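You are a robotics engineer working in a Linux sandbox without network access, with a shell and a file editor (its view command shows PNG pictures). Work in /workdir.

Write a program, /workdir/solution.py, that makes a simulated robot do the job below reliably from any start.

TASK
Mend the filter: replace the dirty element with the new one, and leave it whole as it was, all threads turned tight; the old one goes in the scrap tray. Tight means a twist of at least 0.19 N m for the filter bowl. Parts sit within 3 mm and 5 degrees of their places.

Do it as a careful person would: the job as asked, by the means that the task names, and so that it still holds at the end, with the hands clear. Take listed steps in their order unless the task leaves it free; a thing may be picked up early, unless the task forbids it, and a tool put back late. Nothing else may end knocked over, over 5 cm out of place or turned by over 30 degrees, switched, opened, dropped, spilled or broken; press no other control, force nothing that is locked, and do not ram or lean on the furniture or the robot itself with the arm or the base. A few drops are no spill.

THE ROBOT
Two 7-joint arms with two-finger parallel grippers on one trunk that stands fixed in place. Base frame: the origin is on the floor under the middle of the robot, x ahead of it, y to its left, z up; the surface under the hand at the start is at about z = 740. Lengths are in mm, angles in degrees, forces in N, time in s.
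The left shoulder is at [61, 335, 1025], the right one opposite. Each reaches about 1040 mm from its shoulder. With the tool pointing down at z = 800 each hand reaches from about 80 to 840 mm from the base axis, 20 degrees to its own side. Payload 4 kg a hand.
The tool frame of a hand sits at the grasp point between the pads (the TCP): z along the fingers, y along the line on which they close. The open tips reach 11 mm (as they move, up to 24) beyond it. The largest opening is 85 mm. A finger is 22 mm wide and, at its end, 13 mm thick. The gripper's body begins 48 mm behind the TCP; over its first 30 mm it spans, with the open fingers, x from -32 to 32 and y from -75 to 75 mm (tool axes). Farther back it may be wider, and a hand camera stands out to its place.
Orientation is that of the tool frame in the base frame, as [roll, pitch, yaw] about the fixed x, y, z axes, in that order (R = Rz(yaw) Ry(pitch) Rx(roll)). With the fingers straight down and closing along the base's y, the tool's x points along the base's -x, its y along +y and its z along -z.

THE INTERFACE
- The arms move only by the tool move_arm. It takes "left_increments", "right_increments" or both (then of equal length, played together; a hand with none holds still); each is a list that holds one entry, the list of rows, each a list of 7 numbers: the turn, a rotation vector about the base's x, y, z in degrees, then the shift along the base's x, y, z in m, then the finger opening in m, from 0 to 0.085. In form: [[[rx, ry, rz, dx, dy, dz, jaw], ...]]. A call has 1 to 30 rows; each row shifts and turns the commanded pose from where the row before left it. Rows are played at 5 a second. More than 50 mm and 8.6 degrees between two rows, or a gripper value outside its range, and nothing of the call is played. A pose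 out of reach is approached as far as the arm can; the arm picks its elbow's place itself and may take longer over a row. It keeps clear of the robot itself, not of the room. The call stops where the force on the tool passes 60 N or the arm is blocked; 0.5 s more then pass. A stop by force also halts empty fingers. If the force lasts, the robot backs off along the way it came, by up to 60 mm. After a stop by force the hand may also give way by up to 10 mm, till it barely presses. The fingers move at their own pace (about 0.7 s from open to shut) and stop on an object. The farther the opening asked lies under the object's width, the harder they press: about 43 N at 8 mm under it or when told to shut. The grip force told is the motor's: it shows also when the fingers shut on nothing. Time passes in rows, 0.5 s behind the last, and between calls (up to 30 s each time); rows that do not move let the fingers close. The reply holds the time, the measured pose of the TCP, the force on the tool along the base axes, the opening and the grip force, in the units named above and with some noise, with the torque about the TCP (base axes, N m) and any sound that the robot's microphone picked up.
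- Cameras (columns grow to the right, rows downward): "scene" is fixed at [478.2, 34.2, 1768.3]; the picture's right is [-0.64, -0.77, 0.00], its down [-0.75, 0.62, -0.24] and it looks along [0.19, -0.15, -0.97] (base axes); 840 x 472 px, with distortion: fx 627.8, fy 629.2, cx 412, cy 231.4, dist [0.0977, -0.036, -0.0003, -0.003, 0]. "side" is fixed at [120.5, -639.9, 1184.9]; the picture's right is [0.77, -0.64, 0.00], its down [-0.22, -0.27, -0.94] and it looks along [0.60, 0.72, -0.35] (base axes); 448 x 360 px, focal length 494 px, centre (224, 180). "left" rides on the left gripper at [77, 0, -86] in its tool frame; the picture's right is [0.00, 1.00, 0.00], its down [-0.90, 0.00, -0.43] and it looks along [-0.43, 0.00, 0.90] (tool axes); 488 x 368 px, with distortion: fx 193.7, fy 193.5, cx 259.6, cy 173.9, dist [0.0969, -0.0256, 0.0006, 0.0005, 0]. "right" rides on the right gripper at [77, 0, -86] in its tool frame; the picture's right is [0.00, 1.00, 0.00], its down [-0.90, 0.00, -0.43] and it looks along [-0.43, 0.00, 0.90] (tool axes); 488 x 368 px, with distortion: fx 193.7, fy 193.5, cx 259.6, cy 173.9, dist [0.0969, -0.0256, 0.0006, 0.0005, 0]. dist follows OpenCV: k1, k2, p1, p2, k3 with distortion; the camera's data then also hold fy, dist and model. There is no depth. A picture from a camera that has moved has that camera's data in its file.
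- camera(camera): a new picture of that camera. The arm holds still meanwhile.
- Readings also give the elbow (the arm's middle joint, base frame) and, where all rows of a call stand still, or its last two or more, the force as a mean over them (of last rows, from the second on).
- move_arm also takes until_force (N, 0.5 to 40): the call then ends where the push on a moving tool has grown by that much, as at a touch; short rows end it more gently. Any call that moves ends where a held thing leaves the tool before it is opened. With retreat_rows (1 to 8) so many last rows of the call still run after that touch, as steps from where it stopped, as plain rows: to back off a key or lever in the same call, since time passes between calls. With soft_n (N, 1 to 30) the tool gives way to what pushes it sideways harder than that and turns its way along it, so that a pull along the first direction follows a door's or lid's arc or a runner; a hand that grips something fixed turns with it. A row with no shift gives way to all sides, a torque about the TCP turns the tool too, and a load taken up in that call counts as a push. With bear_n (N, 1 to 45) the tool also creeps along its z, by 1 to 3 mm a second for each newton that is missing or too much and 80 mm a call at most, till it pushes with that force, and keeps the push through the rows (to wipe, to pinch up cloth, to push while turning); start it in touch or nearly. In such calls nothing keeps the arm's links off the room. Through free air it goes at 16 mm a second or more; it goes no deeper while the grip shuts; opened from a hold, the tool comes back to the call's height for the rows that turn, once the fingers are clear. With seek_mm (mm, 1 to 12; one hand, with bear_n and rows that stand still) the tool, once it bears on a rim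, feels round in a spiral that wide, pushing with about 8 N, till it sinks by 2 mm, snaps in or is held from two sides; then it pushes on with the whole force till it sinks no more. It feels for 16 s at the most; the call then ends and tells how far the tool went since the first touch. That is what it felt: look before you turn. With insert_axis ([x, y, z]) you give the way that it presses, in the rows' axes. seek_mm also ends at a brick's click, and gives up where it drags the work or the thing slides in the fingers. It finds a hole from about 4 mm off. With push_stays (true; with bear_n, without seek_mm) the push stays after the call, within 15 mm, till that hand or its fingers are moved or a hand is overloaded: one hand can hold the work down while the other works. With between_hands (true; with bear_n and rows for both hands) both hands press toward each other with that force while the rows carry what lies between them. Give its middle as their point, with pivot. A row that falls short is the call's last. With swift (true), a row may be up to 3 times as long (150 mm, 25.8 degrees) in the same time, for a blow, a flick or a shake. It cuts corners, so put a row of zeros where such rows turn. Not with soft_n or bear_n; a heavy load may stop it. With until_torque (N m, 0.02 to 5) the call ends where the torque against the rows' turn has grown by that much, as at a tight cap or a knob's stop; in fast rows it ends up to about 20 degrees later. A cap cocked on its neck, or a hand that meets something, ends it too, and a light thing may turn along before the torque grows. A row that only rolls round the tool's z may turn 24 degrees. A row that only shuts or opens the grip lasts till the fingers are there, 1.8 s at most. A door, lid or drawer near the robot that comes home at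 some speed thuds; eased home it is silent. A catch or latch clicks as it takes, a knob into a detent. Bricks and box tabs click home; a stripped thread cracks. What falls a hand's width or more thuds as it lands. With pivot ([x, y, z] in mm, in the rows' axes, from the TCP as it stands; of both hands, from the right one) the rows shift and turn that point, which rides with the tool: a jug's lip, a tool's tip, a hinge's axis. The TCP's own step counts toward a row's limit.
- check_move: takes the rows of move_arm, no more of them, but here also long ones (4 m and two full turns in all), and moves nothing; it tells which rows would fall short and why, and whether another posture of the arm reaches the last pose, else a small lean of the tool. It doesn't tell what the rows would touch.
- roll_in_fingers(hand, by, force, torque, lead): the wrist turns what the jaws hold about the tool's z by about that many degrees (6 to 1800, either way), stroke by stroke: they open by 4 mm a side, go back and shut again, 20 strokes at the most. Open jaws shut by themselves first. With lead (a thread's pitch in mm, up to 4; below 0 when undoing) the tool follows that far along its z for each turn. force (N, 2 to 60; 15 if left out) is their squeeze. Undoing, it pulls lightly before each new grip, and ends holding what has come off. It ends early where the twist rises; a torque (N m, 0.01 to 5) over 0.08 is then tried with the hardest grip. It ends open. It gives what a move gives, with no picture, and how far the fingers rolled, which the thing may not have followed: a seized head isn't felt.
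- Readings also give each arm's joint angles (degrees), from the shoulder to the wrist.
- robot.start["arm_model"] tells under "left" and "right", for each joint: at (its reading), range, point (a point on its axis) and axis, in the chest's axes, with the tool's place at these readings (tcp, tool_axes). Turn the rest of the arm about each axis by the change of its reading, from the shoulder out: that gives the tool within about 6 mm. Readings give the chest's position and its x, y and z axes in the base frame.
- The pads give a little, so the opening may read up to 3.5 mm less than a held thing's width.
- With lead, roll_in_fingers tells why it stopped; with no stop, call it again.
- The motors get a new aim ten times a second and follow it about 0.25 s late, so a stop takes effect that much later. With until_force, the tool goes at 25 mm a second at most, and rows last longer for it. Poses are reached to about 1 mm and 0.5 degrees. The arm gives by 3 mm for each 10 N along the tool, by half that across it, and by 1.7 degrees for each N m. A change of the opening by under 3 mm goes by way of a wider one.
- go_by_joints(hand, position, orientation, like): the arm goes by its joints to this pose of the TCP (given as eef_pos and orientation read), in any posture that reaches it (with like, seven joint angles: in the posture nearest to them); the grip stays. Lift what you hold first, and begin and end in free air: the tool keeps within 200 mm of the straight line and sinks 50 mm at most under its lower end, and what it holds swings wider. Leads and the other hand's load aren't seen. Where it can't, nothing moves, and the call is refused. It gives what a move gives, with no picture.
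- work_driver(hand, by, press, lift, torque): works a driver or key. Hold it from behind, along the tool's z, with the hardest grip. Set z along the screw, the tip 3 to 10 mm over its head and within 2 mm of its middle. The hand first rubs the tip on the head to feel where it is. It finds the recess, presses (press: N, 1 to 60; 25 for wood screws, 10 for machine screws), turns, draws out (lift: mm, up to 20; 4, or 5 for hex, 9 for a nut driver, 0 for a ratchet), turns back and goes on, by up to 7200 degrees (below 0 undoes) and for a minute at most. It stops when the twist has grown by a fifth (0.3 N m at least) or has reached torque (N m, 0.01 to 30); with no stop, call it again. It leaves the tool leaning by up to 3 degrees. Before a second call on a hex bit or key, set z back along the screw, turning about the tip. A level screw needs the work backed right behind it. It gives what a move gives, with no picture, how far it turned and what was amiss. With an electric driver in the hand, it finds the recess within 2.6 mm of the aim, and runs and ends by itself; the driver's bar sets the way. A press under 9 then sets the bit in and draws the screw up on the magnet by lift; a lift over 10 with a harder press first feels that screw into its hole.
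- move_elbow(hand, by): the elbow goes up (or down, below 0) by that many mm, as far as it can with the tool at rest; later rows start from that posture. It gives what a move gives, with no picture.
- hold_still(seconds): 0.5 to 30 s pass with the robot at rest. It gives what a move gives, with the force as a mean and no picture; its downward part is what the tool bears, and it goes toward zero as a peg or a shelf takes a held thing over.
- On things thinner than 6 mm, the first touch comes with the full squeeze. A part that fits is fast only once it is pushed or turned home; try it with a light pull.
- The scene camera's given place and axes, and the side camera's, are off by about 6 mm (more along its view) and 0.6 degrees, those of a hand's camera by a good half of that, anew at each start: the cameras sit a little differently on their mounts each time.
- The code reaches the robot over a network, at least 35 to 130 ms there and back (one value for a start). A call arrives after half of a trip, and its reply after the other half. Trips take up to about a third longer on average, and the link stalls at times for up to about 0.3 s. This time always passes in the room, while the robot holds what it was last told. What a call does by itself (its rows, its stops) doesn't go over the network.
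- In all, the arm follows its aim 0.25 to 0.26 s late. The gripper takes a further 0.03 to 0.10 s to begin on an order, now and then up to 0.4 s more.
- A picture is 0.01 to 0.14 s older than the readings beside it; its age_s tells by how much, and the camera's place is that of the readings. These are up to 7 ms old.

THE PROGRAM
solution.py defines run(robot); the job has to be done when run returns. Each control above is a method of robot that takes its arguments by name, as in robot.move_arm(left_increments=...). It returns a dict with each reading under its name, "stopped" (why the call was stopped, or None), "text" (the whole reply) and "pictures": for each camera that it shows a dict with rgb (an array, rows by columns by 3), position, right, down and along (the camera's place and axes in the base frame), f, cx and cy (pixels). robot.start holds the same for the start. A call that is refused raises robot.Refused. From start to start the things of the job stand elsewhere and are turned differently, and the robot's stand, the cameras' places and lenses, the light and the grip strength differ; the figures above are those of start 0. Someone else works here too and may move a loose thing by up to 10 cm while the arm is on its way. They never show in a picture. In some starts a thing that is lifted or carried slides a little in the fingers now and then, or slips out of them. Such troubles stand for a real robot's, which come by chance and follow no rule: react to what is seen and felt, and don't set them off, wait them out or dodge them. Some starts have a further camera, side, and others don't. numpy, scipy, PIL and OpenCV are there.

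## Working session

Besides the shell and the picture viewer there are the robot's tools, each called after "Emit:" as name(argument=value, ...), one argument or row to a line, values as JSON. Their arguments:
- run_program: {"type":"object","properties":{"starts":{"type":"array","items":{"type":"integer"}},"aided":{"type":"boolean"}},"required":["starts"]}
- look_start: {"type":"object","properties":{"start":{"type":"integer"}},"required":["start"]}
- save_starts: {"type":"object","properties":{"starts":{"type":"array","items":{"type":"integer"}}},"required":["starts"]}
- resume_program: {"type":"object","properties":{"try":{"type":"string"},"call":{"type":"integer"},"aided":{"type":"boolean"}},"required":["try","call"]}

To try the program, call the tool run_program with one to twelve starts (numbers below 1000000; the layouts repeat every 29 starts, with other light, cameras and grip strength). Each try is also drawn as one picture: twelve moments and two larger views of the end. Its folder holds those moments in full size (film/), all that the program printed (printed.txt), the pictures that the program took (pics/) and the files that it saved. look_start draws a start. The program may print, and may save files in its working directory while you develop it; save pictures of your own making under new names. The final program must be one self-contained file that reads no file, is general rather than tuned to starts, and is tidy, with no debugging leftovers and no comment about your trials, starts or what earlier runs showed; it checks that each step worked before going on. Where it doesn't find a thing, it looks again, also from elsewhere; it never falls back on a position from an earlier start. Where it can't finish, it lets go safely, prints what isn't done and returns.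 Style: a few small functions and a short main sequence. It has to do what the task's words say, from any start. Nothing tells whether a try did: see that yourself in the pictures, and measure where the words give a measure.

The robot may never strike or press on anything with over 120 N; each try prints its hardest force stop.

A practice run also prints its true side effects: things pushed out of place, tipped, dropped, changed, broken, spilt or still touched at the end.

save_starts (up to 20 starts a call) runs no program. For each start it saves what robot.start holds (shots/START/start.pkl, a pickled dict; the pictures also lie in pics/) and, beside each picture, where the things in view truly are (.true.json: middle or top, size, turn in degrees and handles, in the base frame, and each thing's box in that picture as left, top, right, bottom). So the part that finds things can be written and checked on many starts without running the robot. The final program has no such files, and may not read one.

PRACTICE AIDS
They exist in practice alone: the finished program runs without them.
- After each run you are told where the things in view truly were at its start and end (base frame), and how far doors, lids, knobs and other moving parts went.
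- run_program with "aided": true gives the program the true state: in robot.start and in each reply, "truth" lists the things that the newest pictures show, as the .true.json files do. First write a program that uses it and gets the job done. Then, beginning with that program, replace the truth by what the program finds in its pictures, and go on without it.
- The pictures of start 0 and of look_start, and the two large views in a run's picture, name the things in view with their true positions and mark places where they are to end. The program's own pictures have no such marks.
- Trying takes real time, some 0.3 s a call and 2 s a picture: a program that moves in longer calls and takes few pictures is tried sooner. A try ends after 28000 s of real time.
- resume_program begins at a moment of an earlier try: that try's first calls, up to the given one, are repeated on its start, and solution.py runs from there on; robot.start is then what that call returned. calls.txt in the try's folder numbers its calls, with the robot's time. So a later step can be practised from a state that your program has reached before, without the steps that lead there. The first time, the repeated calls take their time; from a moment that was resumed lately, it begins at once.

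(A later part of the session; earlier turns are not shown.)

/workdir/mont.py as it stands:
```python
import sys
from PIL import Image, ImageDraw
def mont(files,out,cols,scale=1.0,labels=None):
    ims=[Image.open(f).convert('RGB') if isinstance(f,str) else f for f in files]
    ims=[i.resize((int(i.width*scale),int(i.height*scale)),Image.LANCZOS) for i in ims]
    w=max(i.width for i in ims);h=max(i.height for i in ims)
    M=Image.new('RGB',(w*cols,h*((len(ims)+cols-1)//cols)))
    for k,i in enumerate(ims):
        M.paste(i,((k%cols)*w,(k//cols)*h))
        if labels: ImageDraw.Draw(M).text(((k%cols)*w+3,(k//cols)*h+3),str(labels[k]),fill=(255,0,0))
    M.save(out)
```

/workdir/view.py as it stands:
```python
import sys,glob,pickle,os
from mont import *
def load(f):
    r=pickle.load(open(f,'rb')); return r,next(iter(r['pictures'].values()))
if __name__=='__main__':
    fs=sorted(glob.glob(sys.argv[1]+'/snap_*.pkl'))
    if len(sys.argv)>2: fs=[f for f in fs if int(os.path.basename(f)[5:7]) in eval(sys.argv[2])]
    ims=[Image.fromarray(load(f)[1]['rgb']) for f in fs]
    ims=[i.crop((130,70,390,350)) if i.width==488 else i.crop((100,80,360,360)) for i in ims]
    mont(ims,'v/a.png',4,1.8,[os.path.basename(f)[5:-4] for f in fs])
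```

View /workdir/v/a.png

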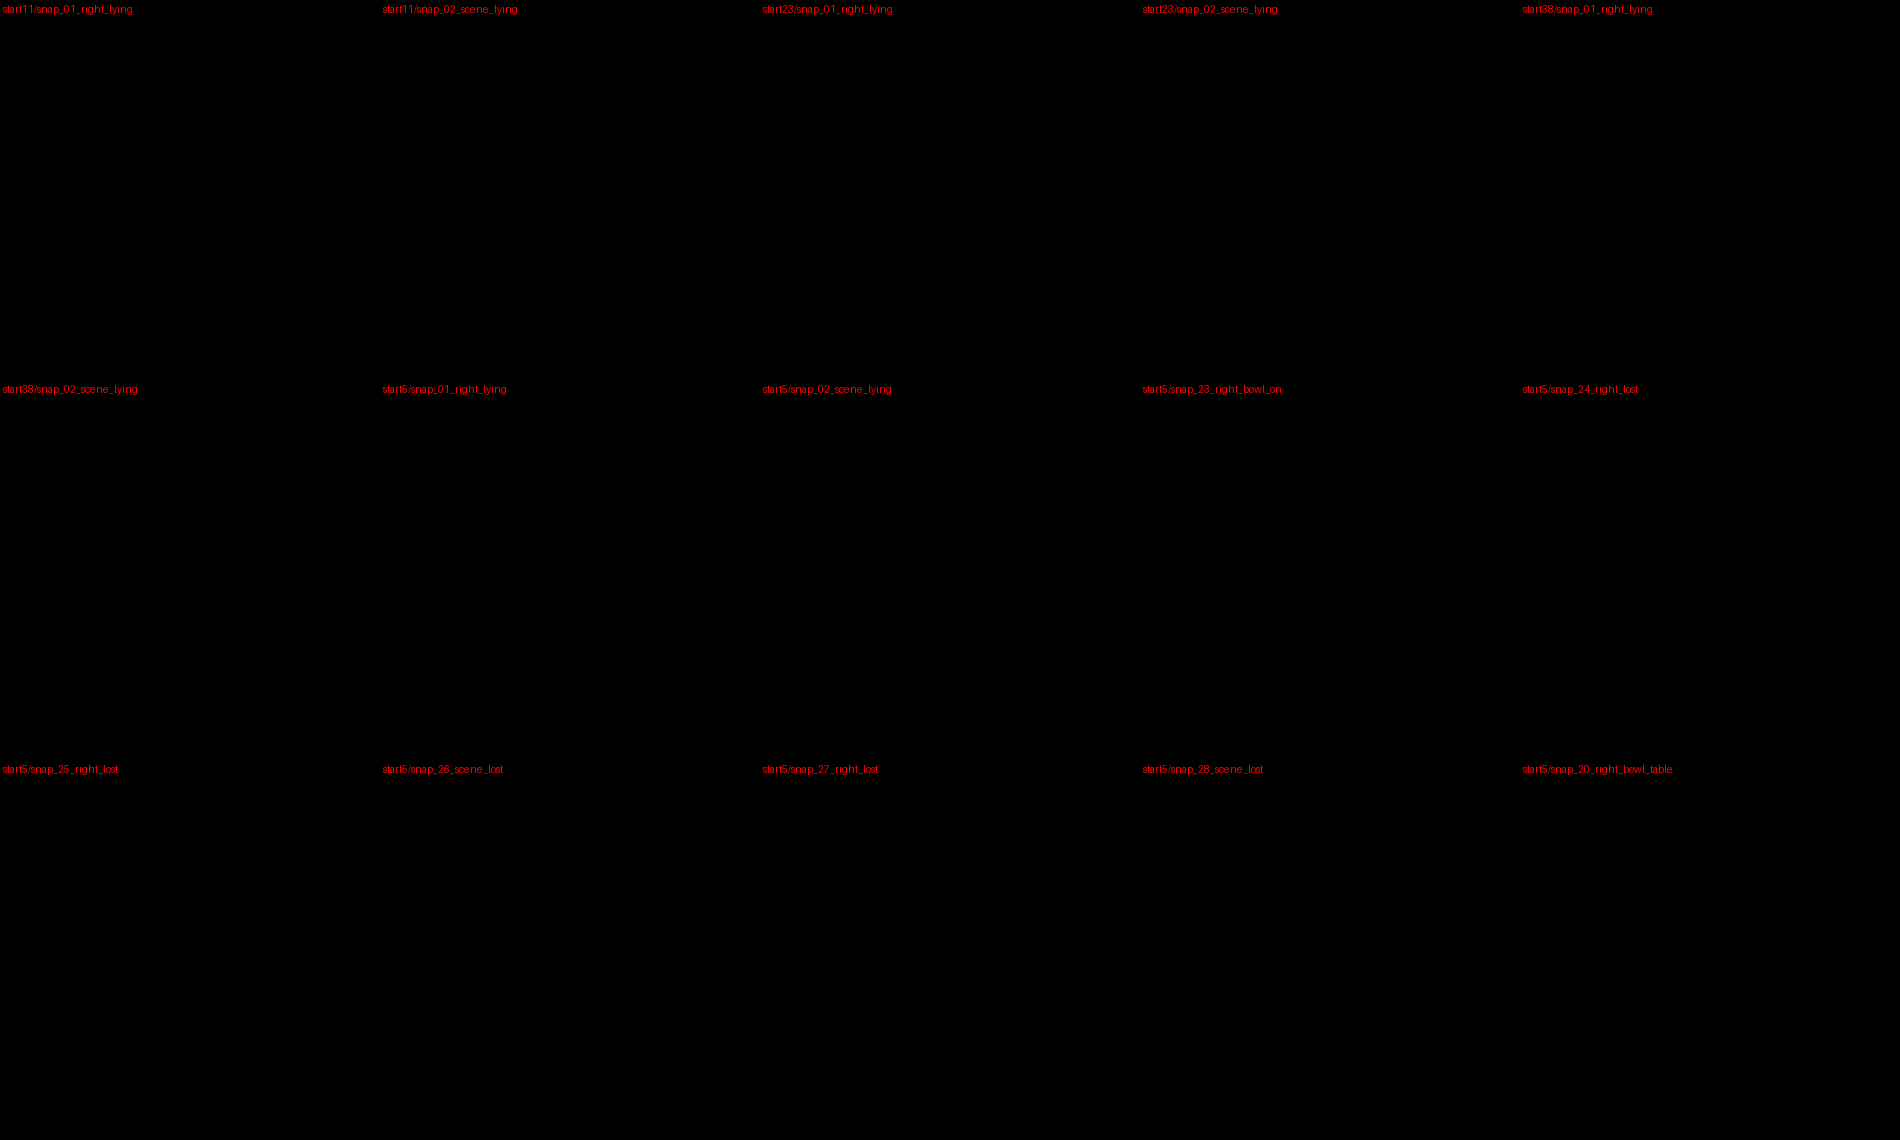

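```bash
cd /workdir && cat > vt.py <<'E'
import glob,pickle,os,json
import numpy as np, cv2
from mont import *
from view import load
def proj(p,X):
    X=np.asarray(X,float)-p['position']; A=np.array([p['right'],p['down'],p['along']])
    c=X@A.T; x,y=c[...,0]/c[...,2],c[...,1]/c[...,2]
    k1,k2,p1,p2,k3=p.get('dist',[0]*5); r2=x*x+y*y; g=1+r2*(k1+r2*(k2+r2*k3))
    return np.stack([p['f']*(x*g+2*p1*x*y+p2*(r2+2*x*x))+p['cx'],p.get('fy',p['f'])*(y*g+p1*(r2+2*y*y)+2*p2*x*y)+p['cy']],-1)
def T(r): return {t['name']:t for t in r['truth'] if 'centre' in t}
def crop(f,name,mm,out=380):
    r,p=load(f); t=T(r).get(name)
    if not t: return Image.new('RGB',(out,out))
    cx,cy=proj(p,t['centre']).round().astype(int); half=int(mm*p['f']/np.linalg.norm(np.array(t['centre'])-p['position']))
    return Image.fromarray(p['rgb']).crop((cx-half,cy-half,cx+half,cy+half)).resize((out,out),Image.BICUBIC)
E
python - <<'E'
from vt import *
ims=[];lab=[]
for f in sorted(glob.glob('runs/013_start*/snap_*lying.pkl')):
    ims.append(crop(f,'new element',70)); lab.append(f[9:-4])
for f in sorted(glob.glob('runs/012_start5/snap_2[3-8]*.pkl'))+['runs/012_start5/snap_20_right_bowl_table.pkl']:
    ims.append(crop(f,'filter bowl',90)); lab.append(f[9:-4])
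mont(ims,'v/a.png',5,1,lab)
r,p=load(f); print({k:v for k,v in p.items() if k!='rgb'}); print(r['truth'])
E
```

```text
{'position': array([ 373.7, -118.8,  957.6]), 'right': array([0.2291, 0.9734, 0.0042]), 'down': array([ 0.8772, -0.2084,  0.4326]), 'along': array([ 0.4219, -0.0954, -0.9016]), 'f': 193.7, 'cx': 259.6, 'cy': 173.9, 'fy': 193.5, 'dist': array([ 0.0969, -0.0256,  0.0006,  0.0005,  0.    ]), 'model': 'radial', 'age_s': 0.024}
[{'name': 'new element', 'centre': [585.0, -40.0, 811.0], 'size': [31.0, 31.0, 62.0], 'yaw': 160.0, 'tilt': 0, 'foot_top_z': [780.0, 842.0]}, {'name': 'filter bowl', 'centre': [449.0, -136.0, 767.0], 'size': [54.0, 54.0, 87.0], 'yaw': 71.0, 'tilt': 91, 'foot_top_z': [728.0, 805.0]}, {'name': 'dirty element', 'centre': [596.0, 200.0, 775.0], 'size': [31.0, 31.0, 62.0], 'yaw': -69.0, 'tilt': 0, 'foot_top_z': [744.0, 806.0]}, {'name': 'scrap tray', 'top': [595.0, 200.0, 744.0], 'size': [132.0, 112.0], 'yaw': -90.0}, {'name': 'scrap tray', 'centre': [595.0, 200.0, 757.0], 'size': [150.0, 130.0, 35.0], 'yaw': -90.0, 'tilt': 0, 'foot_top_z': [740.0, 775.0]}, {'name': 'leaflet', 'centre': [897.0, -159.0, 873.0], 'size': [420.0, 193.0, 265.0], 'yaw': -75.0, 'tilt': 0, 'foot_top_z': [740.0, 1005.0]}]
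```

View /workdir/v/a.png

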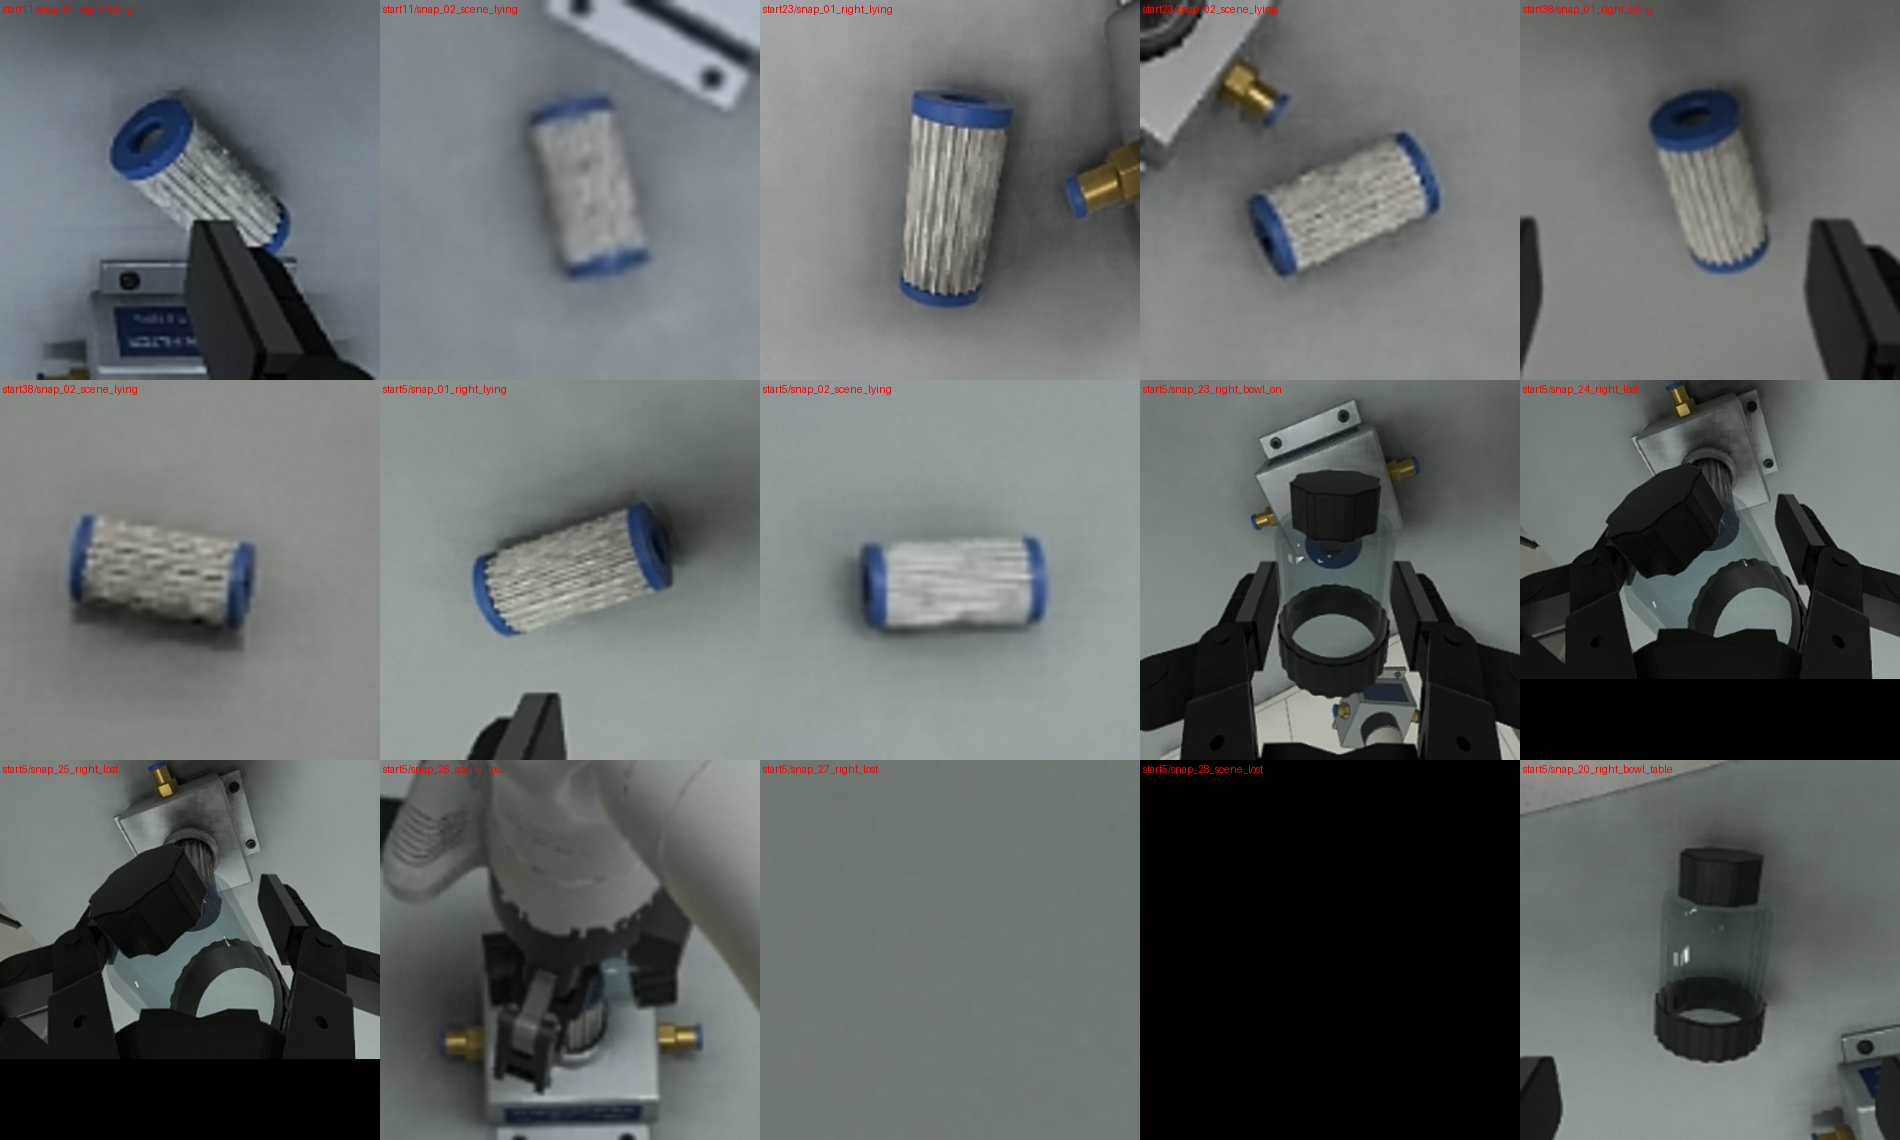

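```bash
cd /workdir && cat > st.py <<'E'
from vt import *
def norm(p):
    rgb=p['rgb'].astype(np.float32)+1
    px=rgb[::4,::4].reshape(-1,3); l=px.sum(1)
    px=px[l>np.median(l)*0.8]
    return rgb/np.median(px,0)
ims=[];lab=[]
for run,ns in (('012_start1',(3,5,8,16,19)),('011_start14',(3,4,8,15,22)),('012_start17',(3,4,7,13,21))):
  for n in ns:
    f=glob.glob(f'runs/{run}/snap_{n:02d}*')[0]; r,p=load(f); q=norm(p)
    blue=np.clip(((q[...,2]-q[...,0])/(q[...,2]+q[...,0])-.12)/.16,0,1)
    dark=np.clip((.55-q.max(2))/.15,0,1)
    brown=np.clip(((q[...,0]-q[...,2])/(q[...,2]+q[...,0])-.08)/.12,0,1)
    im=np.dstack([brown,dark,blue])*255
    ims.append(Image.fromarray(np.vstack([p['rgb'][70:350,130:390],im.astype(np.uint8)[70:350,130:390]]))); lab.append(f[9:-4])
mont(ims,'v/a.png',8,.95,lab)
E
python st.py
```

```text
(no output)
```

View /workdir/v/a.png

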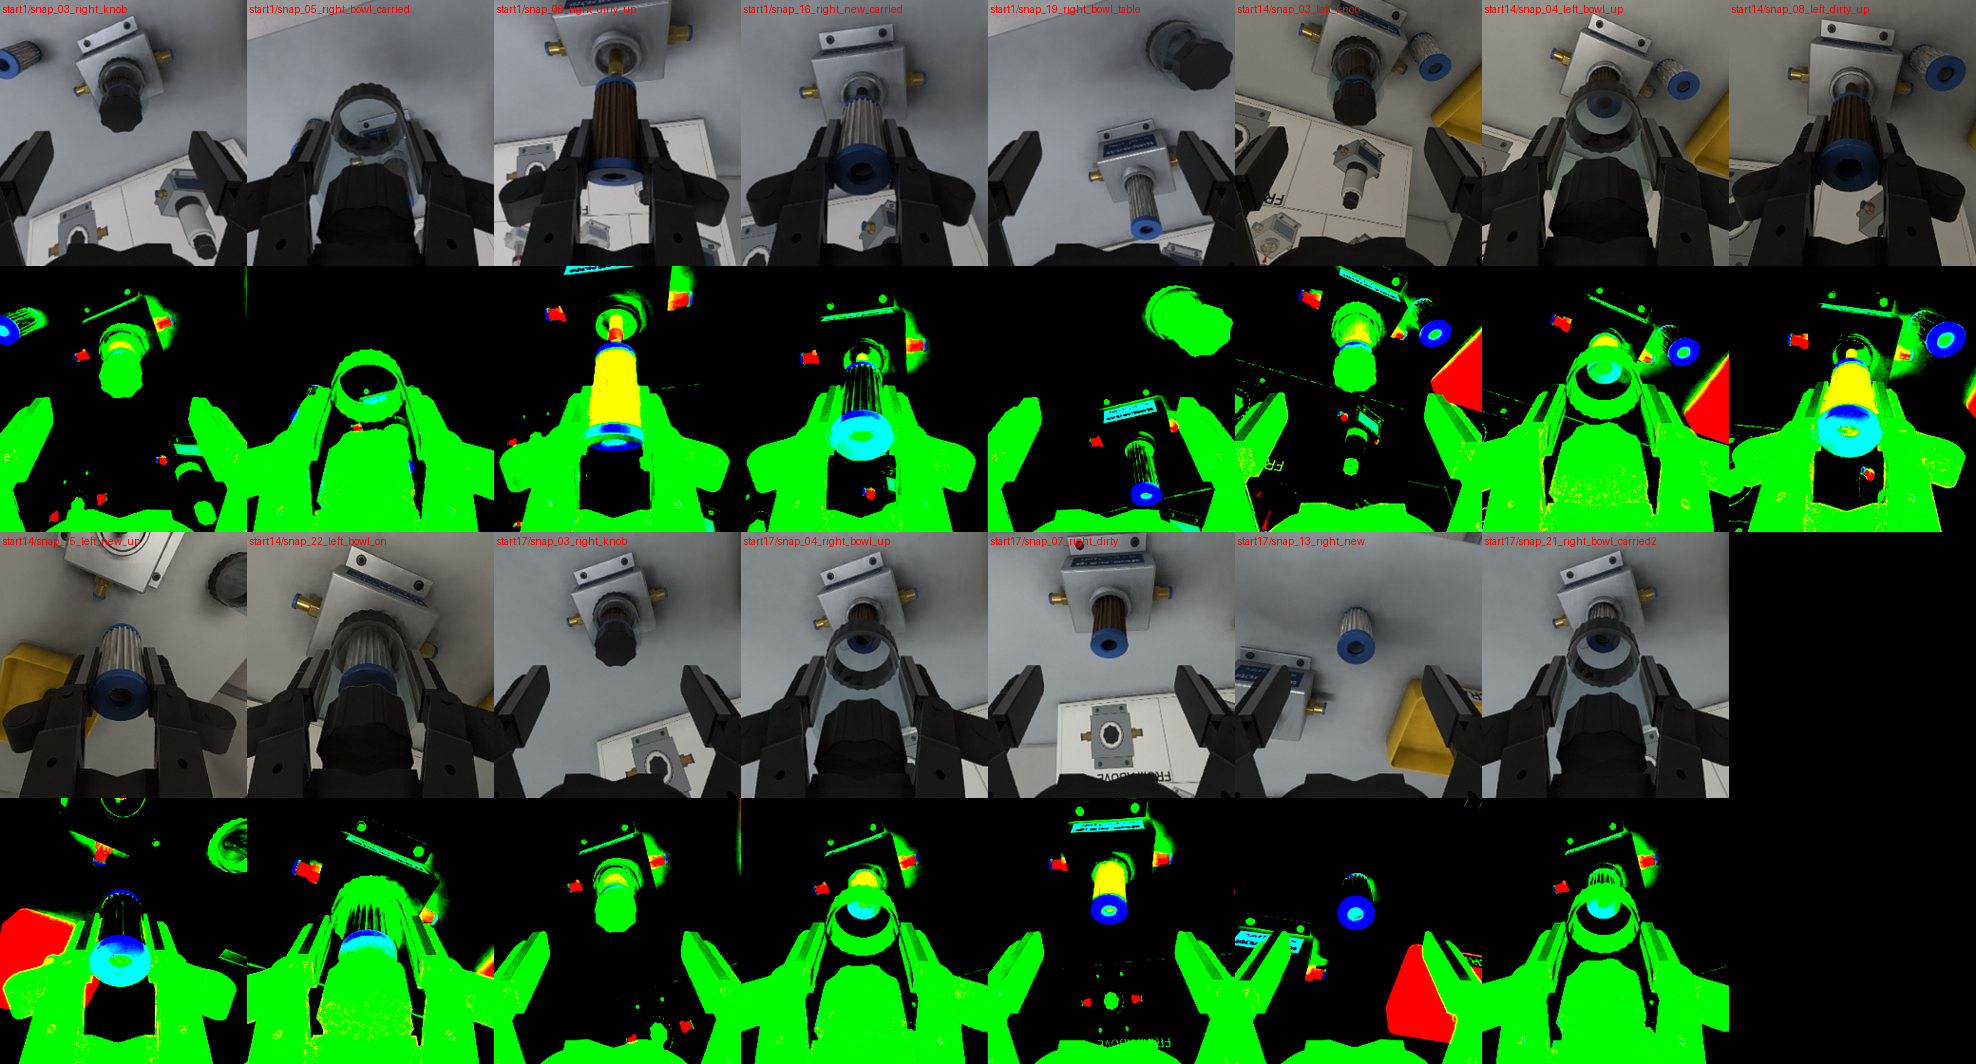

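```bash
cd /workdir && cat > vis0.py <<'E'
import numpy as np, cv2
from scipy.optimize import minimize
CIRCLE = np.array([(np.cos(a), np.sin(a)) for a in np.arange(24) * np.pi / 12])
def unit(v): return np.asarray(v,float)/np.linalg.norm(v)
def ramp(x,a,b): return np.clip((x-a)/(b-a),0,1).astype(np.float32)
class View:
    def __init__(s,p):
        s.p=p; s.eye=np.array(p['position'],float); s.axes=np.array([p['right'],p['down'],p['along']],float)
        rgb=p['rgb'].astype(np.float32)+1
        px=rgb[::4,::4].reshape(-1,3); l=px.sum(1)
        q=rgb/np.median(px[l>np.median(l)*0.8],0)
        warm=(q[...,0]-q[...,2])/(q[...,0]+q[...,2])
        s.q=q
        s.blue=ramp(-warm,.12,.28)*ramp(q[...,2],.12,.2); s.dark=ramp(q.max(2),.58,.42); s.brown=ramp(warm,.08,.2)
    def project(s,X):
        p=s.p; c=(np.asarray(X,float)-s.eye)@s.axes.T
        xy=c[...,:2]/np.maximum(c[...,2:],10); r2=np.minimum((xy**2).sum(-1,keepdims=True),3)
        k1,k2=p['dist'][:2]
        return xy*(1+k1*r2+k2*r2*r2)*[p['f'],p['fy']]+[p['cx'],p['cy']]
def render(v,tubes,foot,axis,S=3,margin=5):
    u=unit(np.cross(axis,[.31,.57,.07])); ring=CIRCLE@np.array([u,np.cross(axis,u)])
    t=np.array(tubes,float)
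    X=foot+t[:,None,:2,None,None]*axis+t[:,2:4,None,None,None]*ring  # tube, outer/inner, end, point
    P=v.project(X)
    m=margin*v.p['f']/np.linalg.norm(foot+axis*30-v.eye)
    lo=np.maximum(np.floor(P.reshape(-1,2).min(0)-m-1),0).astype(int); hi=np.minimum(np.ceil(P.reshape(-1,2).max(0)+m+2),v.blue.shape[::-1]).astype(int)
    w,h=hi-lo
    if min(w,h)<4: return None
    Q=np.round(((P-lo+.5)*S-.5)*16).astype(np.int32)
    img=np.zeros((h*S,w*S),np.uint8); halo=np.zeros((h,w),np.uint8)
    order=np.argsort([abs((v.eye-foot)@axis-(a+b)/2)-(b-a)/2 for a,b,*_ in tubes])[::-1]
    for i in order:
        cv2.fillConvexPoly(img,cv2.convexHull(Q[i,0].reshape(-1,2)),int(t[i,4]),shift=4)
        if t[i,3]:
            area,hole=cv2.intersectConvexConvex(*(cv2.convexHull(q).astype(np.float32) for q in Q[i,1]))
            if area>0: cv2.fillConvexPoly(img,hole.astype(np.int32),int(t[i,5]),shift=4)
    return lo,hi,img,m
def score(v,mask,tubes,foot,axis,S=3):
    r=render(v,tubes,foot,axis,S)
    if r is None: return 0
    lo,hi,img,m=r; size=tuple(hi-lo)
    want,free=(cv2.resize((img==k).astype(np.float32),size,interpolation=cv2.INTER_AREA) for k in (1,2))
    d=cv2.distanceTransform((img[S//2::S,S//2::S]==0).astype(np.uint8),cv2.DIST_L2,3)
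    near=np.clip(2-2*d/m,0,1)
    seen=mask[lo[1]:hi[1],lo[0]:hi[0]]
    over=np.maximum(seen-want-free,0)*near; under=np.maximum(want-seen,0)
    hit=want.sum()-under.sum()
    return hit/(want.sum()+over.sum()+1e-6)
def overlay(v,tubes,foot,axis,mask=None,K=4):
    lo,hi,img,m=render(v,tubes,foot,axis,K,12)
    im=v.p['rgb'][lo[1]:hi[1],lo[0]:hi[0]] if mask is None else np.dstack([(mask[lo[1]:hi[1],lo[0]:hi[0]]*200).astype(np.uint8)]*3)
    im=cv2.resize(im,None,fx=K,fy=K,interpolation=cv2.INTER_CUBIC)
    e=cv2.morphologyEx((img==1).astype(np.uint8),cv2.MORPH_GRADIENT,np.ones((2,2),np.uint8))>0
    im[e]=(255,60,0); return im
E
cat > dims.py <<'E'
from vt import *
from vis0 import *
def ax(a,b): return np.array([np.cos(a)*np.sin(b),np.sin(a)*np.sin(b),np.cos(b)])
ims=[]
def el(d): return [(0,d[0],15.5,0,1,0),(d[0],62-d[0],d[1],0,3,0),(62-d[0],62,15.5,0,1,0)]
def bw(d): return [(0,d[0],d[1],d[2],1,2),(d[0],d[3],25,0,2,0),(d[3],87,d[4],0,1,0)]
for f in sorted(glob.glob('runs/013_start*/snap_01*lying.pkl')):
    r,p=load(f); v=View(p); c=np.array(T(r)['new element']['centre'])
    a=max(np.arange(0,np.pi,.1),key=lambda a:score(v,v.blue,el([4,15]),c-31*ax(a,np.pi/2),ax(a,np.pi/2)))
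    x=np.r_[c,a*30,4,15]
    for k in range(3):
        o=minimize(lambda x:-score(v,v.blue,el(x[4:]),x[:3]-31*ax(x[3]/30,np.pi/2),ax(x[3]/30,np.pi/2),6),x,method='Nelder-Mead',options=dict(initial_simplex=x+np.vstack([np.zeros(6),np.eye(6)*2]),xatol=.05,fatol=1e-4)); x=o.x
    print(f,(x[:3]-c).round(1),x[4:].round(2),round(-o.fun,3),o.nfev)
    ims.append(overlay(v,el(x[4:]),x[:3]-31*ax(x[3]/30,np.pi/2),ax(x[3]/30,np.pi/2),K=6))
def bw2(d): return [(0,d[0],d[1],d[2],1,3),(d[3],87,d[4],0,1,0)]
for f in ['runs/012_start5/snap_20_right_bowl_table.pkl','runs/012_start5/snap_19_right_bowl_table.pkl']:
    r,p=load(f); v=View(p); c=np.array(T(r)['filter bowl']['centre']); print(T(r)['filter bowl'])
    d=[15,27,23,69,18]
    a=max(np.arange(0,2*np.pi,.1),key=lambda a:score(v,v.dark,bw2(d),c-43.5*ax(a,np.pi/2),ax(a,np.pi/2)))
    x=np.r_[c,a*30,d]
    for k in range(3):
        o=minimize(lambda x:-score(v,v.dark,bw2(x[4:]),x[:3]-43.5*ax(x[3]/30,np.pi/2),ax(x[3]/30,np.pi/2),6),x,method='Nelder-Mead',options=dict(initial_simplex=x+np.vstack([np.zeros(9),np.eye(9)*2]),xatol=.05,fatol=1e-4)); x=o.x
    print(f,(x[:3]-c).round(1),x[4:].round(2),round(-o.fun,3),o.nfev)
    ims.append(overlay(v,bw2(x[4:]),x[:3]-43.5*ax(x[3]/30,np.pi/2),ax(x[3]/30,np.pi/2),K=4))
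mont([Image.fromarray(i) for i in ims],'v/a.png',3)
E
time python dims.py
```

```text
runs/013_start11/snap_01_right_lying.pkl [ 3.  -0.2 -1.6] [ 3.44 18.56] 0.798 175
runs/013_start23/snap_01_right_lying.pkl [ 4.7 -2.8 -2. ] [ 3.93 14.35] 0.879 177
runs/013_start38/snap_01_right_lying.pkl [ 1.3  0.4 -6.5] [ 3.79 15.27] 0.917 185
runs/013_start5/snap_01_right_lying.pkl [ 1.3  0.3 -1.8] [ 3.91 14.33] 0.88 151
{'name': 'filter bowl', 'centre': [449.0, -136.0, 767.0], 'size': [54.0, 54.0, 87.0], 'yaw': 71.0, 'tilt': 91, 'foot_top_z': [728.0, 805.0]}
runs/012_start5/snap_20_right_bowl_table.pkl [0.2 1.4 0.3] [17.26 26.95 21.33 69.49 17.74] 0.897 201
{'name': 'filter bowl', 'centre': [449.0, -136.0, 767.0], 'size': [54.0, 54.0, 87.0], 'yaw': 71.0, 'tilt': 91, 'foot_top_z': [728.0, 805.0]}
runs/012_start5/snap_19_right_bowl_table.pkl [ 1.   0.6 -0.9] [16.09 27.14 20.99 69.59 18.1 ] 0.893 226
real	0m13.921s
user	0m9.526s
sys	0m0.275s
```

View /workdir/v/a.png

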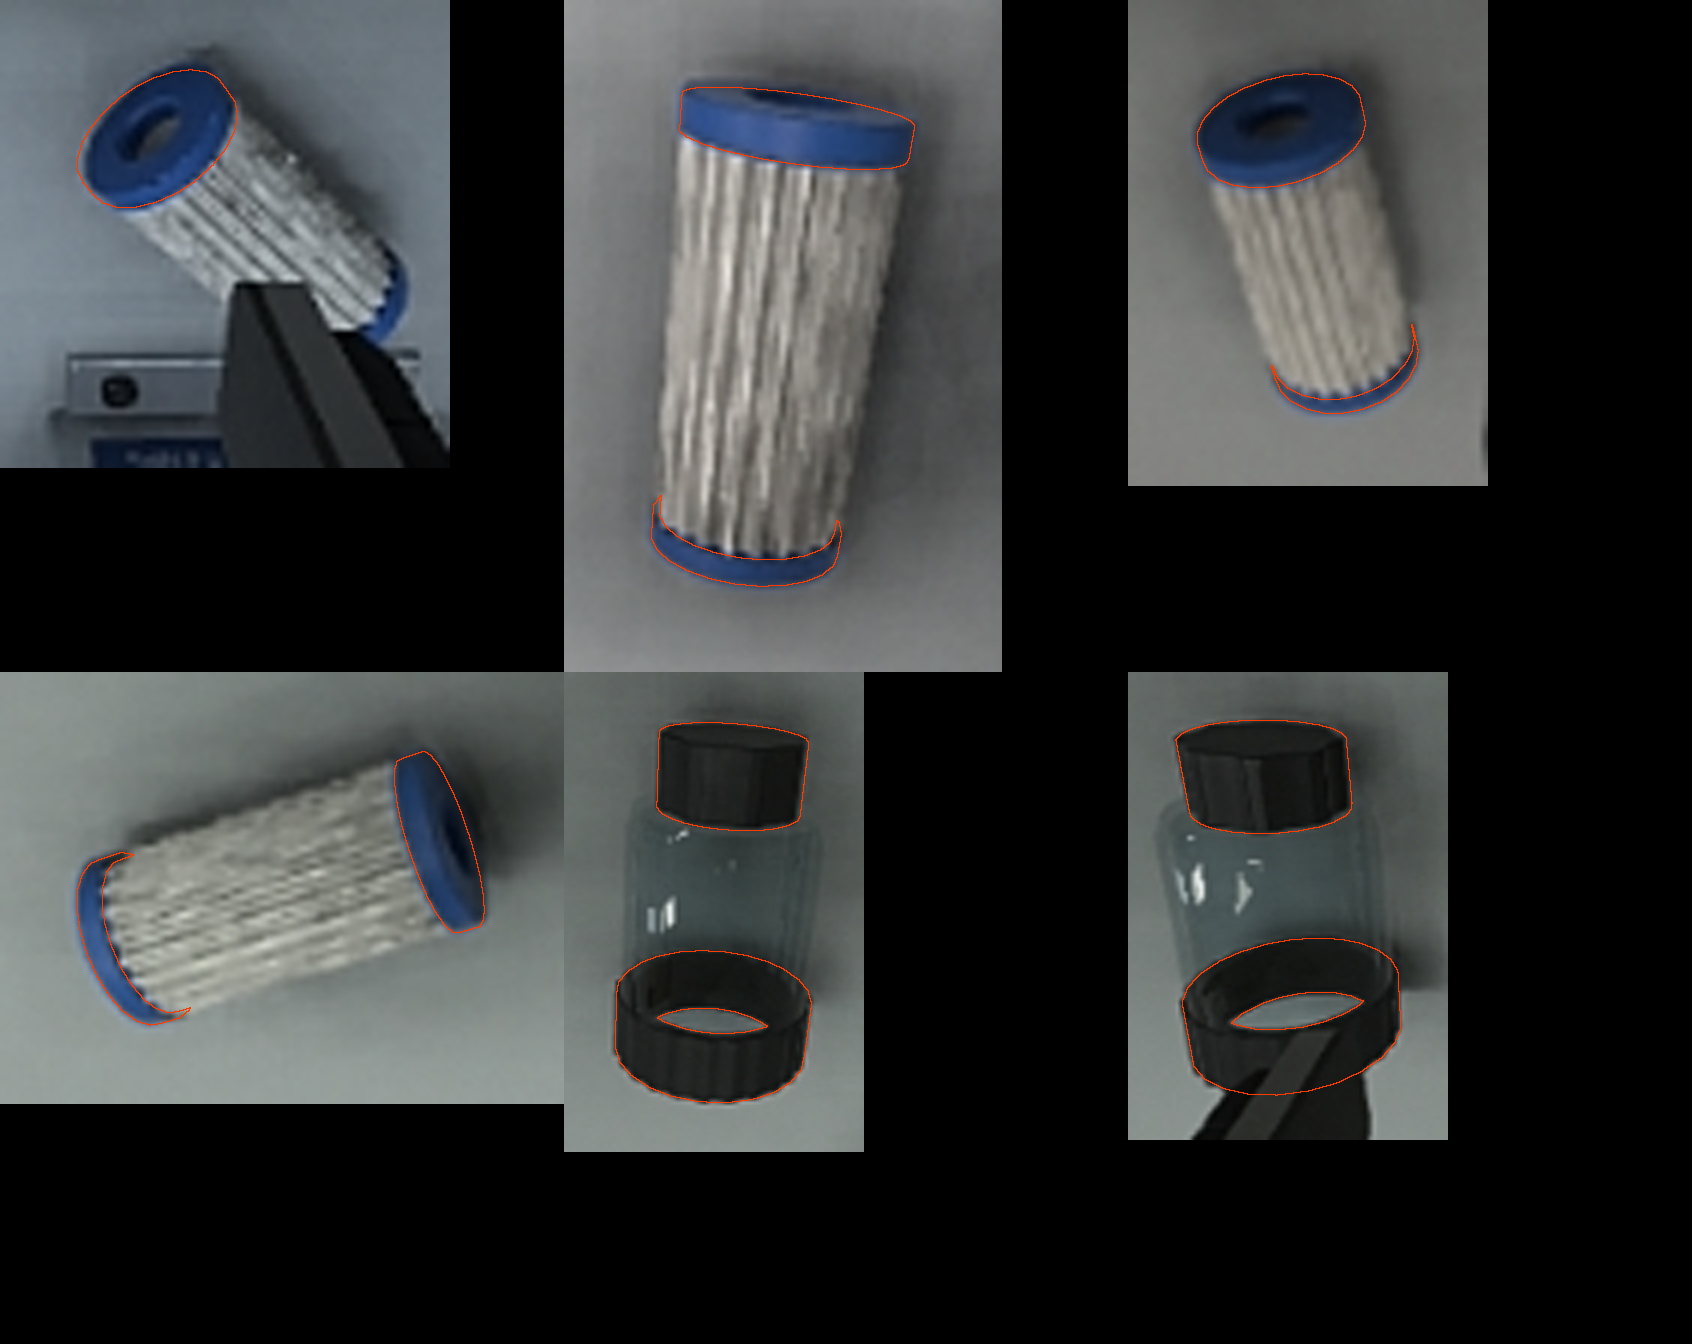

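```bash
cd /workdir && cat > vis.py <<'E'
import itertools
from collections import namedtuple

import cv2
import numpy as np
from scipy.optimize import minimize
from scipy.spatial.transform import Rotation

BENCH = 740.0
SEAT = BENCH + 40
UP = np.array([0.0, 0.0, 1.0])
CIRCLE = np.array([(np.cos(a), np.sin(a)) for a in np.radians(range(0, 360, 15))])

MARK, ANY, PLAIN = 1, 2, 3
Part = namedtuple("Part", "name colour length radius tubes")
ELEMENT_TUBES = [(0, 4, 15.5, 0, MARK), (4, 58, 14.5, 0, PLAIN), (58, 62, 15.5, 0, MARK)]
NEW = Part("new element", "blue", 62, 15.5, ELEMENT_TUBES)
DIRTY = NEW._replace(name="dirty element")
BOWL = Part("bowl", "dark", 87, 27, [(0, 17, 27, 21.2, MARK), (17, 69, 22, 0, ANY), (69.5, 87, 18, 0, MARK)])
Pose = namedtuple("Pose", "foot axis")

def unit(v):
    return np.asarray(v, float) / np.linalg.norm(v)

def ramp(x, low, high):
    return np.clip((x - low) / (high - low), 0, 1).astype(np.float32)

def heading(degrees):
    return np.array([np.cos(np.radians(degrees)), np.sin(np.radians(degrees)), 0.0])

def box(*spans):
    return np.array(list(itertools.product(*spans)), float)

class View:
    def __init__(self, picture, shift=0, gripper=()):
        self.picture = picture
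        self.eye = np.array(picture["position"], float) + shift
        self.axes = np.array([picture[k] for k in ("right", "down", "along")], float)
        rgb = picture["rgb"].astype(np.float32) + 1
        sample = rgb[::4, ::4].reshape(-1, 3)
        self.rgb = rgb / np.median(sample[sample.sum(1) > 0.8 * np.median(sample.sum(1))], axis=0)
        red, _, blue = cv2.split(self.rgb.astype(np.float32))
        warmth = (red - blue) / (red + blue)
        self.masks = {"blue": ramp(-warmth, 0.12, 0.28) * ramp(blue, 0.12, 0.2),
                      "dark": ramp(self.rgb.max(2), 0.58, 0.42),
                      "brown": ramp(warmth, 0.08, 0.2),
                      "yellow": ramp(warmth, 0.35, 0.5) * ramp(red, 0.4, 0.6)}
        self.open = np.ones(red.shape, np.float32)
        for corners in gripper:
            cv2.fillConvexPoly(self.open, cv2.convexHull(self.project(corners).astype(np.int32)), 0)

    def project(self, points):
        p = self.picture
        local = (points - self.eye) @ self.axes.T
        xy = local[..., :2] / np.maximum(local[..., 2:], 10)
        r2 = np.minimum((xy ** 2).sum(-1, keepdims=True), 3)
        return xy * (1 + p["dist"][0] * r2 + p["dist"][1] * r2 ** 2) * [p["f"], p["fy"]] + [p["cx"], p["cy"]]

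    def plan(self, image, middle, span):
        steps = np.arange(-span, span + 1, 2.0)
        points = middle + np.stack(np.meshgrid(steps, steps, [0], indexing="ij"), -1)[:, :, 0]
        return cv2.remap(image, self.project(points).astype(np.float32), None, cv2.INTER_LINEAR), points

    def draw(self, part, pose, fine=3):
        across = unit(np.cross(pose.axis, [0.31, 0.57, 0.07]))
        ring = CIRCLE @ [across, np.cross(pose.axis, across)]
        tubes = np.array(part.tubes, float)
        rims = self.project(pose.foot + tubes[:, None, :2, None, None] * pose.axis + tubes[:, 2:4, None, None, None] * ring)
        margin = 5 * self.picture["f"] / np.linalg.norm(pose.foot + 30 * pose.axis - self.eye)
        size = np.array(self.open.shape[::-1])
        low = np.clip(rims.min((0, 1, 2, 3)) - margin, 0, size - 2).astype(int)
        high = np.clip(rims.max((0, 1, 2, 3)) + margin + 2, low + 2, size).astype(int)
        rims = np.round(16 * ((rims - low + 0.5) * fine - 0.5)).astype(np.int32)
        drawing = np.zeros((high - low)[::-1] * fine, np.uint8)
        height = (self.eye - pose.foot) @ pose.axis
        for i in sorted(range(len(tubes)), key=lambda i: (tubes[i, 4] != ANY, -max(tubes[i, 0] - height, height - tubes[i, 1]))):
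            cv2.fillConvexPoly(drawing, cv2.convexHull(rims[i, 0].reshape(-1, 2)), int(tubes[i, 4]), shift=4)
            if tubes[i, 3]:
                area, bore = cv2.intersectConvexConvex(*(cv2.convexHull(r).astype(np.float32) for r in rims[i, 1]))
                if area > 0:
                    cv2.fillConvexPoly(drawing, bore.astype(np.int32), ANY, shift=4)
        layers = [cv2.resize(np.float32(drawing == k), tuple(high - low), interpolation=cv2.INTER_AREA) for k in (MARK, ANY, PLAIN)]
        gap = cv2.distanceTransform(np.uint8(drawing[1::fine, 1::fine] == 0), cv2.DIST_L2, 3)
        return np.s_[low[1]:high[1], low[0]:high[0]], *layers, ramp(gap, margin, margin / 2)

    def match(self, part, pose):
        window, mark, either, _, near = self.draw(part, pose)
        seen, weight = self.masks[part.colour][window], self.open[window]
        extra = (np.maximum(seen - mark - either, 0) * near * weight).sum()
        return (np.minimum(seen, mark) * weight).sum() / (max((mark * weight).sum(), 0.5 * mark.sum(), 20) + extra)

    def brownness(self, pose):
        window, _, _, pleats, _ = self.draw(NEW, pose)
        return ((self.masks["brown"][window] * pleats).sum() + 2) / (pleats.sum() + 4)

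    def fit(self, part, pose_at, unknowns, step=4.0, rounds=1):
        x = np.zeros(unknowns)
        for _ in range(rounds):
            best = minimize(lambda x: -self.match(part, pose_at(x)), x, method="Nelder-Mead",
                        options={"initial_simplex": x + step * np.eye(unknowns + 1, unknowns), "xatol": 0.15, "fatol": 1})
            x = best.x
        return -best.fun, pose_at(x)

    def peaks(self, colour, middle, span, count=12):
        image, points = self.plan(self.masks[colour] * self.open, middle, span)
        blobs = cv2.GaussianBlur(image, (0, 0), 4.5) - cv2.GaussianBlur(image, (0, 0), 13)
        tops = (blobs == cv2.dilate(blobs, np.ones((11, 11)))) & (blobs > 0.04)
        return points[tops][np.argsort(-blobs[tops])][:count]

    def search(self, part, around, span, support=BENCH, lying=True):
        top = np.mean(part.tubes[-1][:2])
        found = []
        for peak in self.peaks(part.colour, np.array([*around[:2], support + 40]), span):
            ray = (peak - self.eye) / (peak - self.eye)[2]
            end = peak + ray * (top - 40)
            found.append(self.fit(part, lambda x: Pose(end + [*x, -top], UP), 2, 6))
            if lying:
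                end = peak + ray * (part.radius - 40)
                def laid(x, a):
                    axis = heading(a + 2 * x[2])
                    return Pose(end + [*x[:2], 0] - top * axis, axis)
                start = max(range(0, 360, 20), key=lambda a: self.match(part, laid([0, 0, 0], a)))
                found.append(self.fit(part, lambda x: laid(x, start), 3))
        return sorted(found, key=lambda f: -f[0])
E
cat > ts1.py <<'E'
from vt import *
from vis import *
import time,sys
def cen(part,p): return p.foot+p.axis*part.length/2
items=[]
for f in sorted(glob.glob('runs/01[012]*/snap_01_scene_parked.pkl')):
    r,p=load(f); items.append((f.split('/')[1],p,T(r)))
for name,p,t in items:
    v=View(p); t0=time.time(); out=name
    for part,key,kw in ((BOWL,'filter bowl',dict(around=[600,0],span=350,support=SEAT,lying=False)),(NEW,'new element',dict(around=t['filter bowl']['centre'],span=400))):
        c=np.array(t[key]['centre']); F=v.search(part,**kw)
        good=[(s,q) for s,q in F if np.linalg.norm((cen(part,q)-c)[:2])<22 and q.axis[2]>.5]; bad=[(s,q) for s,q in F if not(np.linalg.norm((cen(part,q)-c)[:2])<22 and q.axis[2]>.5)]
        out+=f" | {good[0][0]:.2f} {(cen(part,good[0][1])-c)[:2].round(0)} br{v.brownness(good[0][1]):.2f}" if good else ' | MISS'
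        out+=f" bad {bad[0][0]:.2f} {(cen(part,bad[0][1])-c)[:2].round(0)} {bad[0][1].axis[2]:.0f}"
    print(out,'%.1fs'%(time.time()-t0))
E
python ts1.py
```

```text
010_start0 | 0.83 [2. 0.] br0.18 bad 0.86 [-427.  -39.] 1 | 0.87 [3. 3.] br0.01 bad 0.54 [ 26. -41.] 0 1.5s
010_start14 | 0.84 [-3. -0.] br0.25 bad 0.67 [-240.  314.] 1 | 0.84 [-2. -1.] br0.01 bad 0.52 [ 47. -12.] 0 1.2s
010_start16 | 0.77 [13. -7.] br0.17 bad 0.75 [-457.  336.] 1 | 0.84 [15. -5.] br0.01 bad 0.60 [ 68. -22.] 0 1.6s
010_start3 | 0.76 [-5. -3.] br0.36 bad 0.68 [-276.  321.] 1 | 0.84 [-2. -4.] br0.02 bad 0.57 [51.  5.] 0 1.4s
011_start10 | 0.65 [-0.  1.] br0.06 bad 0.68 [-295. -254.] 1 | 0.84 [4. 5.] br0.03 bad 0.52 [ 41. -26.] 0 1.1s
011_start11 | 0.48 [-0. -4.] br0.06 bad 0.81 [-379.   67.] 1 | 0.81 [ 4. -3.] br0.10 bad 0.55 [573. 411.] 0 1.4s
011_start14 | 0.84 [-3. -0.] br0.24 bad 0.67 [-240.  313.] 1 | 0.83 [-2. -1.] br0.01 bad 0.52 [414.  57.] 0 1.3s
011_start16 | 0.77 [13. -7.] br0.16 bad 0.76 [-457.  335.] 1 | 0.84 [15. -5.] br0.01 bad 0.60 [ 66. -24.] 0 1.4s
011_start21 | 0.82 [-11.  11.] br0.36 bad 0.68 [-252.  270.] 1 | 0.86 [-12.  13.] br0.01 bad 0.57 [ 33. -15.] 0 1.3s
011_start3 | 0.75 [-4. -3.] br0.37 bad 0.70 [-272.  316.] 1 | 0.84 [-2. -4.] br0.02 bad 0.57 [51.  5.] 0 1.3s
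012_start1 | 0.85 [10.  0.] br0.30 bad 0.71 [-419.   58.] 1 | 0.87 [12. -0.] br0.01 bad 0.63 [512. 241.] 0 1.7s
012_start11 | 0.48 [-0. -4.] br0.06 bad 0.81 [-375.   64.] 1 | 0.80 [ 4. -3.] br0.10 bad 0.51 [574. 410.] 0 1.4s
012_start12 | 0.79 [-4. -1.] br0.21 bad 0.61 [-437.  362.] 1 | 0.85 [-3.  0.] br0.02 bad 0.54 [ 44. -15.] 0 1.5s
012_start13 | 0.77 [-3.  6.] br0.25 bad 0.62 [-257.  302.] 1 | 0.86 [-1.  6.] br0.02 bad 0.53 [46. -5.] 0 1.4s
012_start15 | 0.70 [-3. -3.] br0.15 bad 0.81 [-331.   78.] 1 | 0.87 [-3. -4.] br0.01 bad 0.68 [338. 133.] 0 1.3s
012_start17 | 0.71 [-8.  6.] br0.18 bad 0.63 [-289.  381.] 1 | 0.83 [-6.  4.] br0.04 bad 0.47 [38. 13.] 0 1.4s
012_start2 | 0.84 [-12.   7.] br0.33 bad 0.51 [-252.  328.] 1 | 0.87 [-11.   8.] br0.01 bad 0.61 [ 41. -12.] 0 1.4s
012_start5 | 0.78 [-6. -3.] br0.24 bad 0.66 [-248.  279.] 1 | 0.84 [-4. -1.] br0.01 bad 0.56 [ 46. -21.] 0 1.4s
012_start6 | 0.79 [ 4. 11.] br0.16 bad 0.84 [-539.  124.] 1 | 0.86 [ 5. 10.] br0.03 bad 0.55 [437. 362.] 0 1.1s
012_start7 | 0.58 [-8. -2.] br0.14 bad 0.83 [-438.  303.] 1 | 0.86 [-7. -2.] br0.04 bad 0.46 [ 29. -28.] 0 1.0s
012_start8 | 0.63 [-6.  9.] br0.11 bad 0.59 [-290.  260.] 1 | 0.86 [-6. 10.] br0.02 bad 0.55 [43.  1.] 0 1.5s
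012_start9 | 0.73 [4. 5.] br0.05 bad 0.84 [-314.  107.] 1 | 0.85 [7. 4.] br0.02 bad 0.50 [ 28. -37.] 0 1.6s
```

```bash
cd /workdir && python - <<'E'
from vt import *
from vis import *
ims=[];lab=[]
def cr(v,c,mm=85,out=190):
    cx,cy=v.project(np.array(c)).round().astype(int); half=int(mm*v.picture['f']/np.linalg.norm(np.array(c)-v.eye))
    f=lambda a:np.array(Image.fromarray(a).crop((cx-half,cy-half,cx+half,cy+half)).resize((out,out),Image.BICUBIC))
    g=cv2.applyColorMap(np.uint8(np.clip(v.rgb.mean(2)/1.25,0,1)*10)*25,cv2.COLORMAP_JET)[...,::-1].copy()
    return Image.fromarray(np.vstack([f(v.picture['rgb']),f(g)]))
for run in '011_start11 012_start7 012_start8 011_start10 012_start15 012_start1 011_start14 012_start9 012_start17 012_start6'.split():
    r,p=load(glob.glob(f'runs/{run}/snap_01*')[0]); ims.append(cr(View(p),T(r)['filter bowl']['centre'])); lab.append(run)
for run in '011_start11 012_start7 012_start8 011_start10 012_start15 012_start1 011_start14 012_start9 012_start17 012_start6'.split():
    fs=glob.glob(f'runs/{run}/snap_*before_new*')
    if not fs: continue
    r,p=load(fs[0])
    if 'filter bowl' in T(r): ims.append(cr(View(p),T(r)['filter bowl']['centre'])); lab.append(run)
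mont(ims,'v/a.png',10,1,lab)
E
```

```text
(no output)
```

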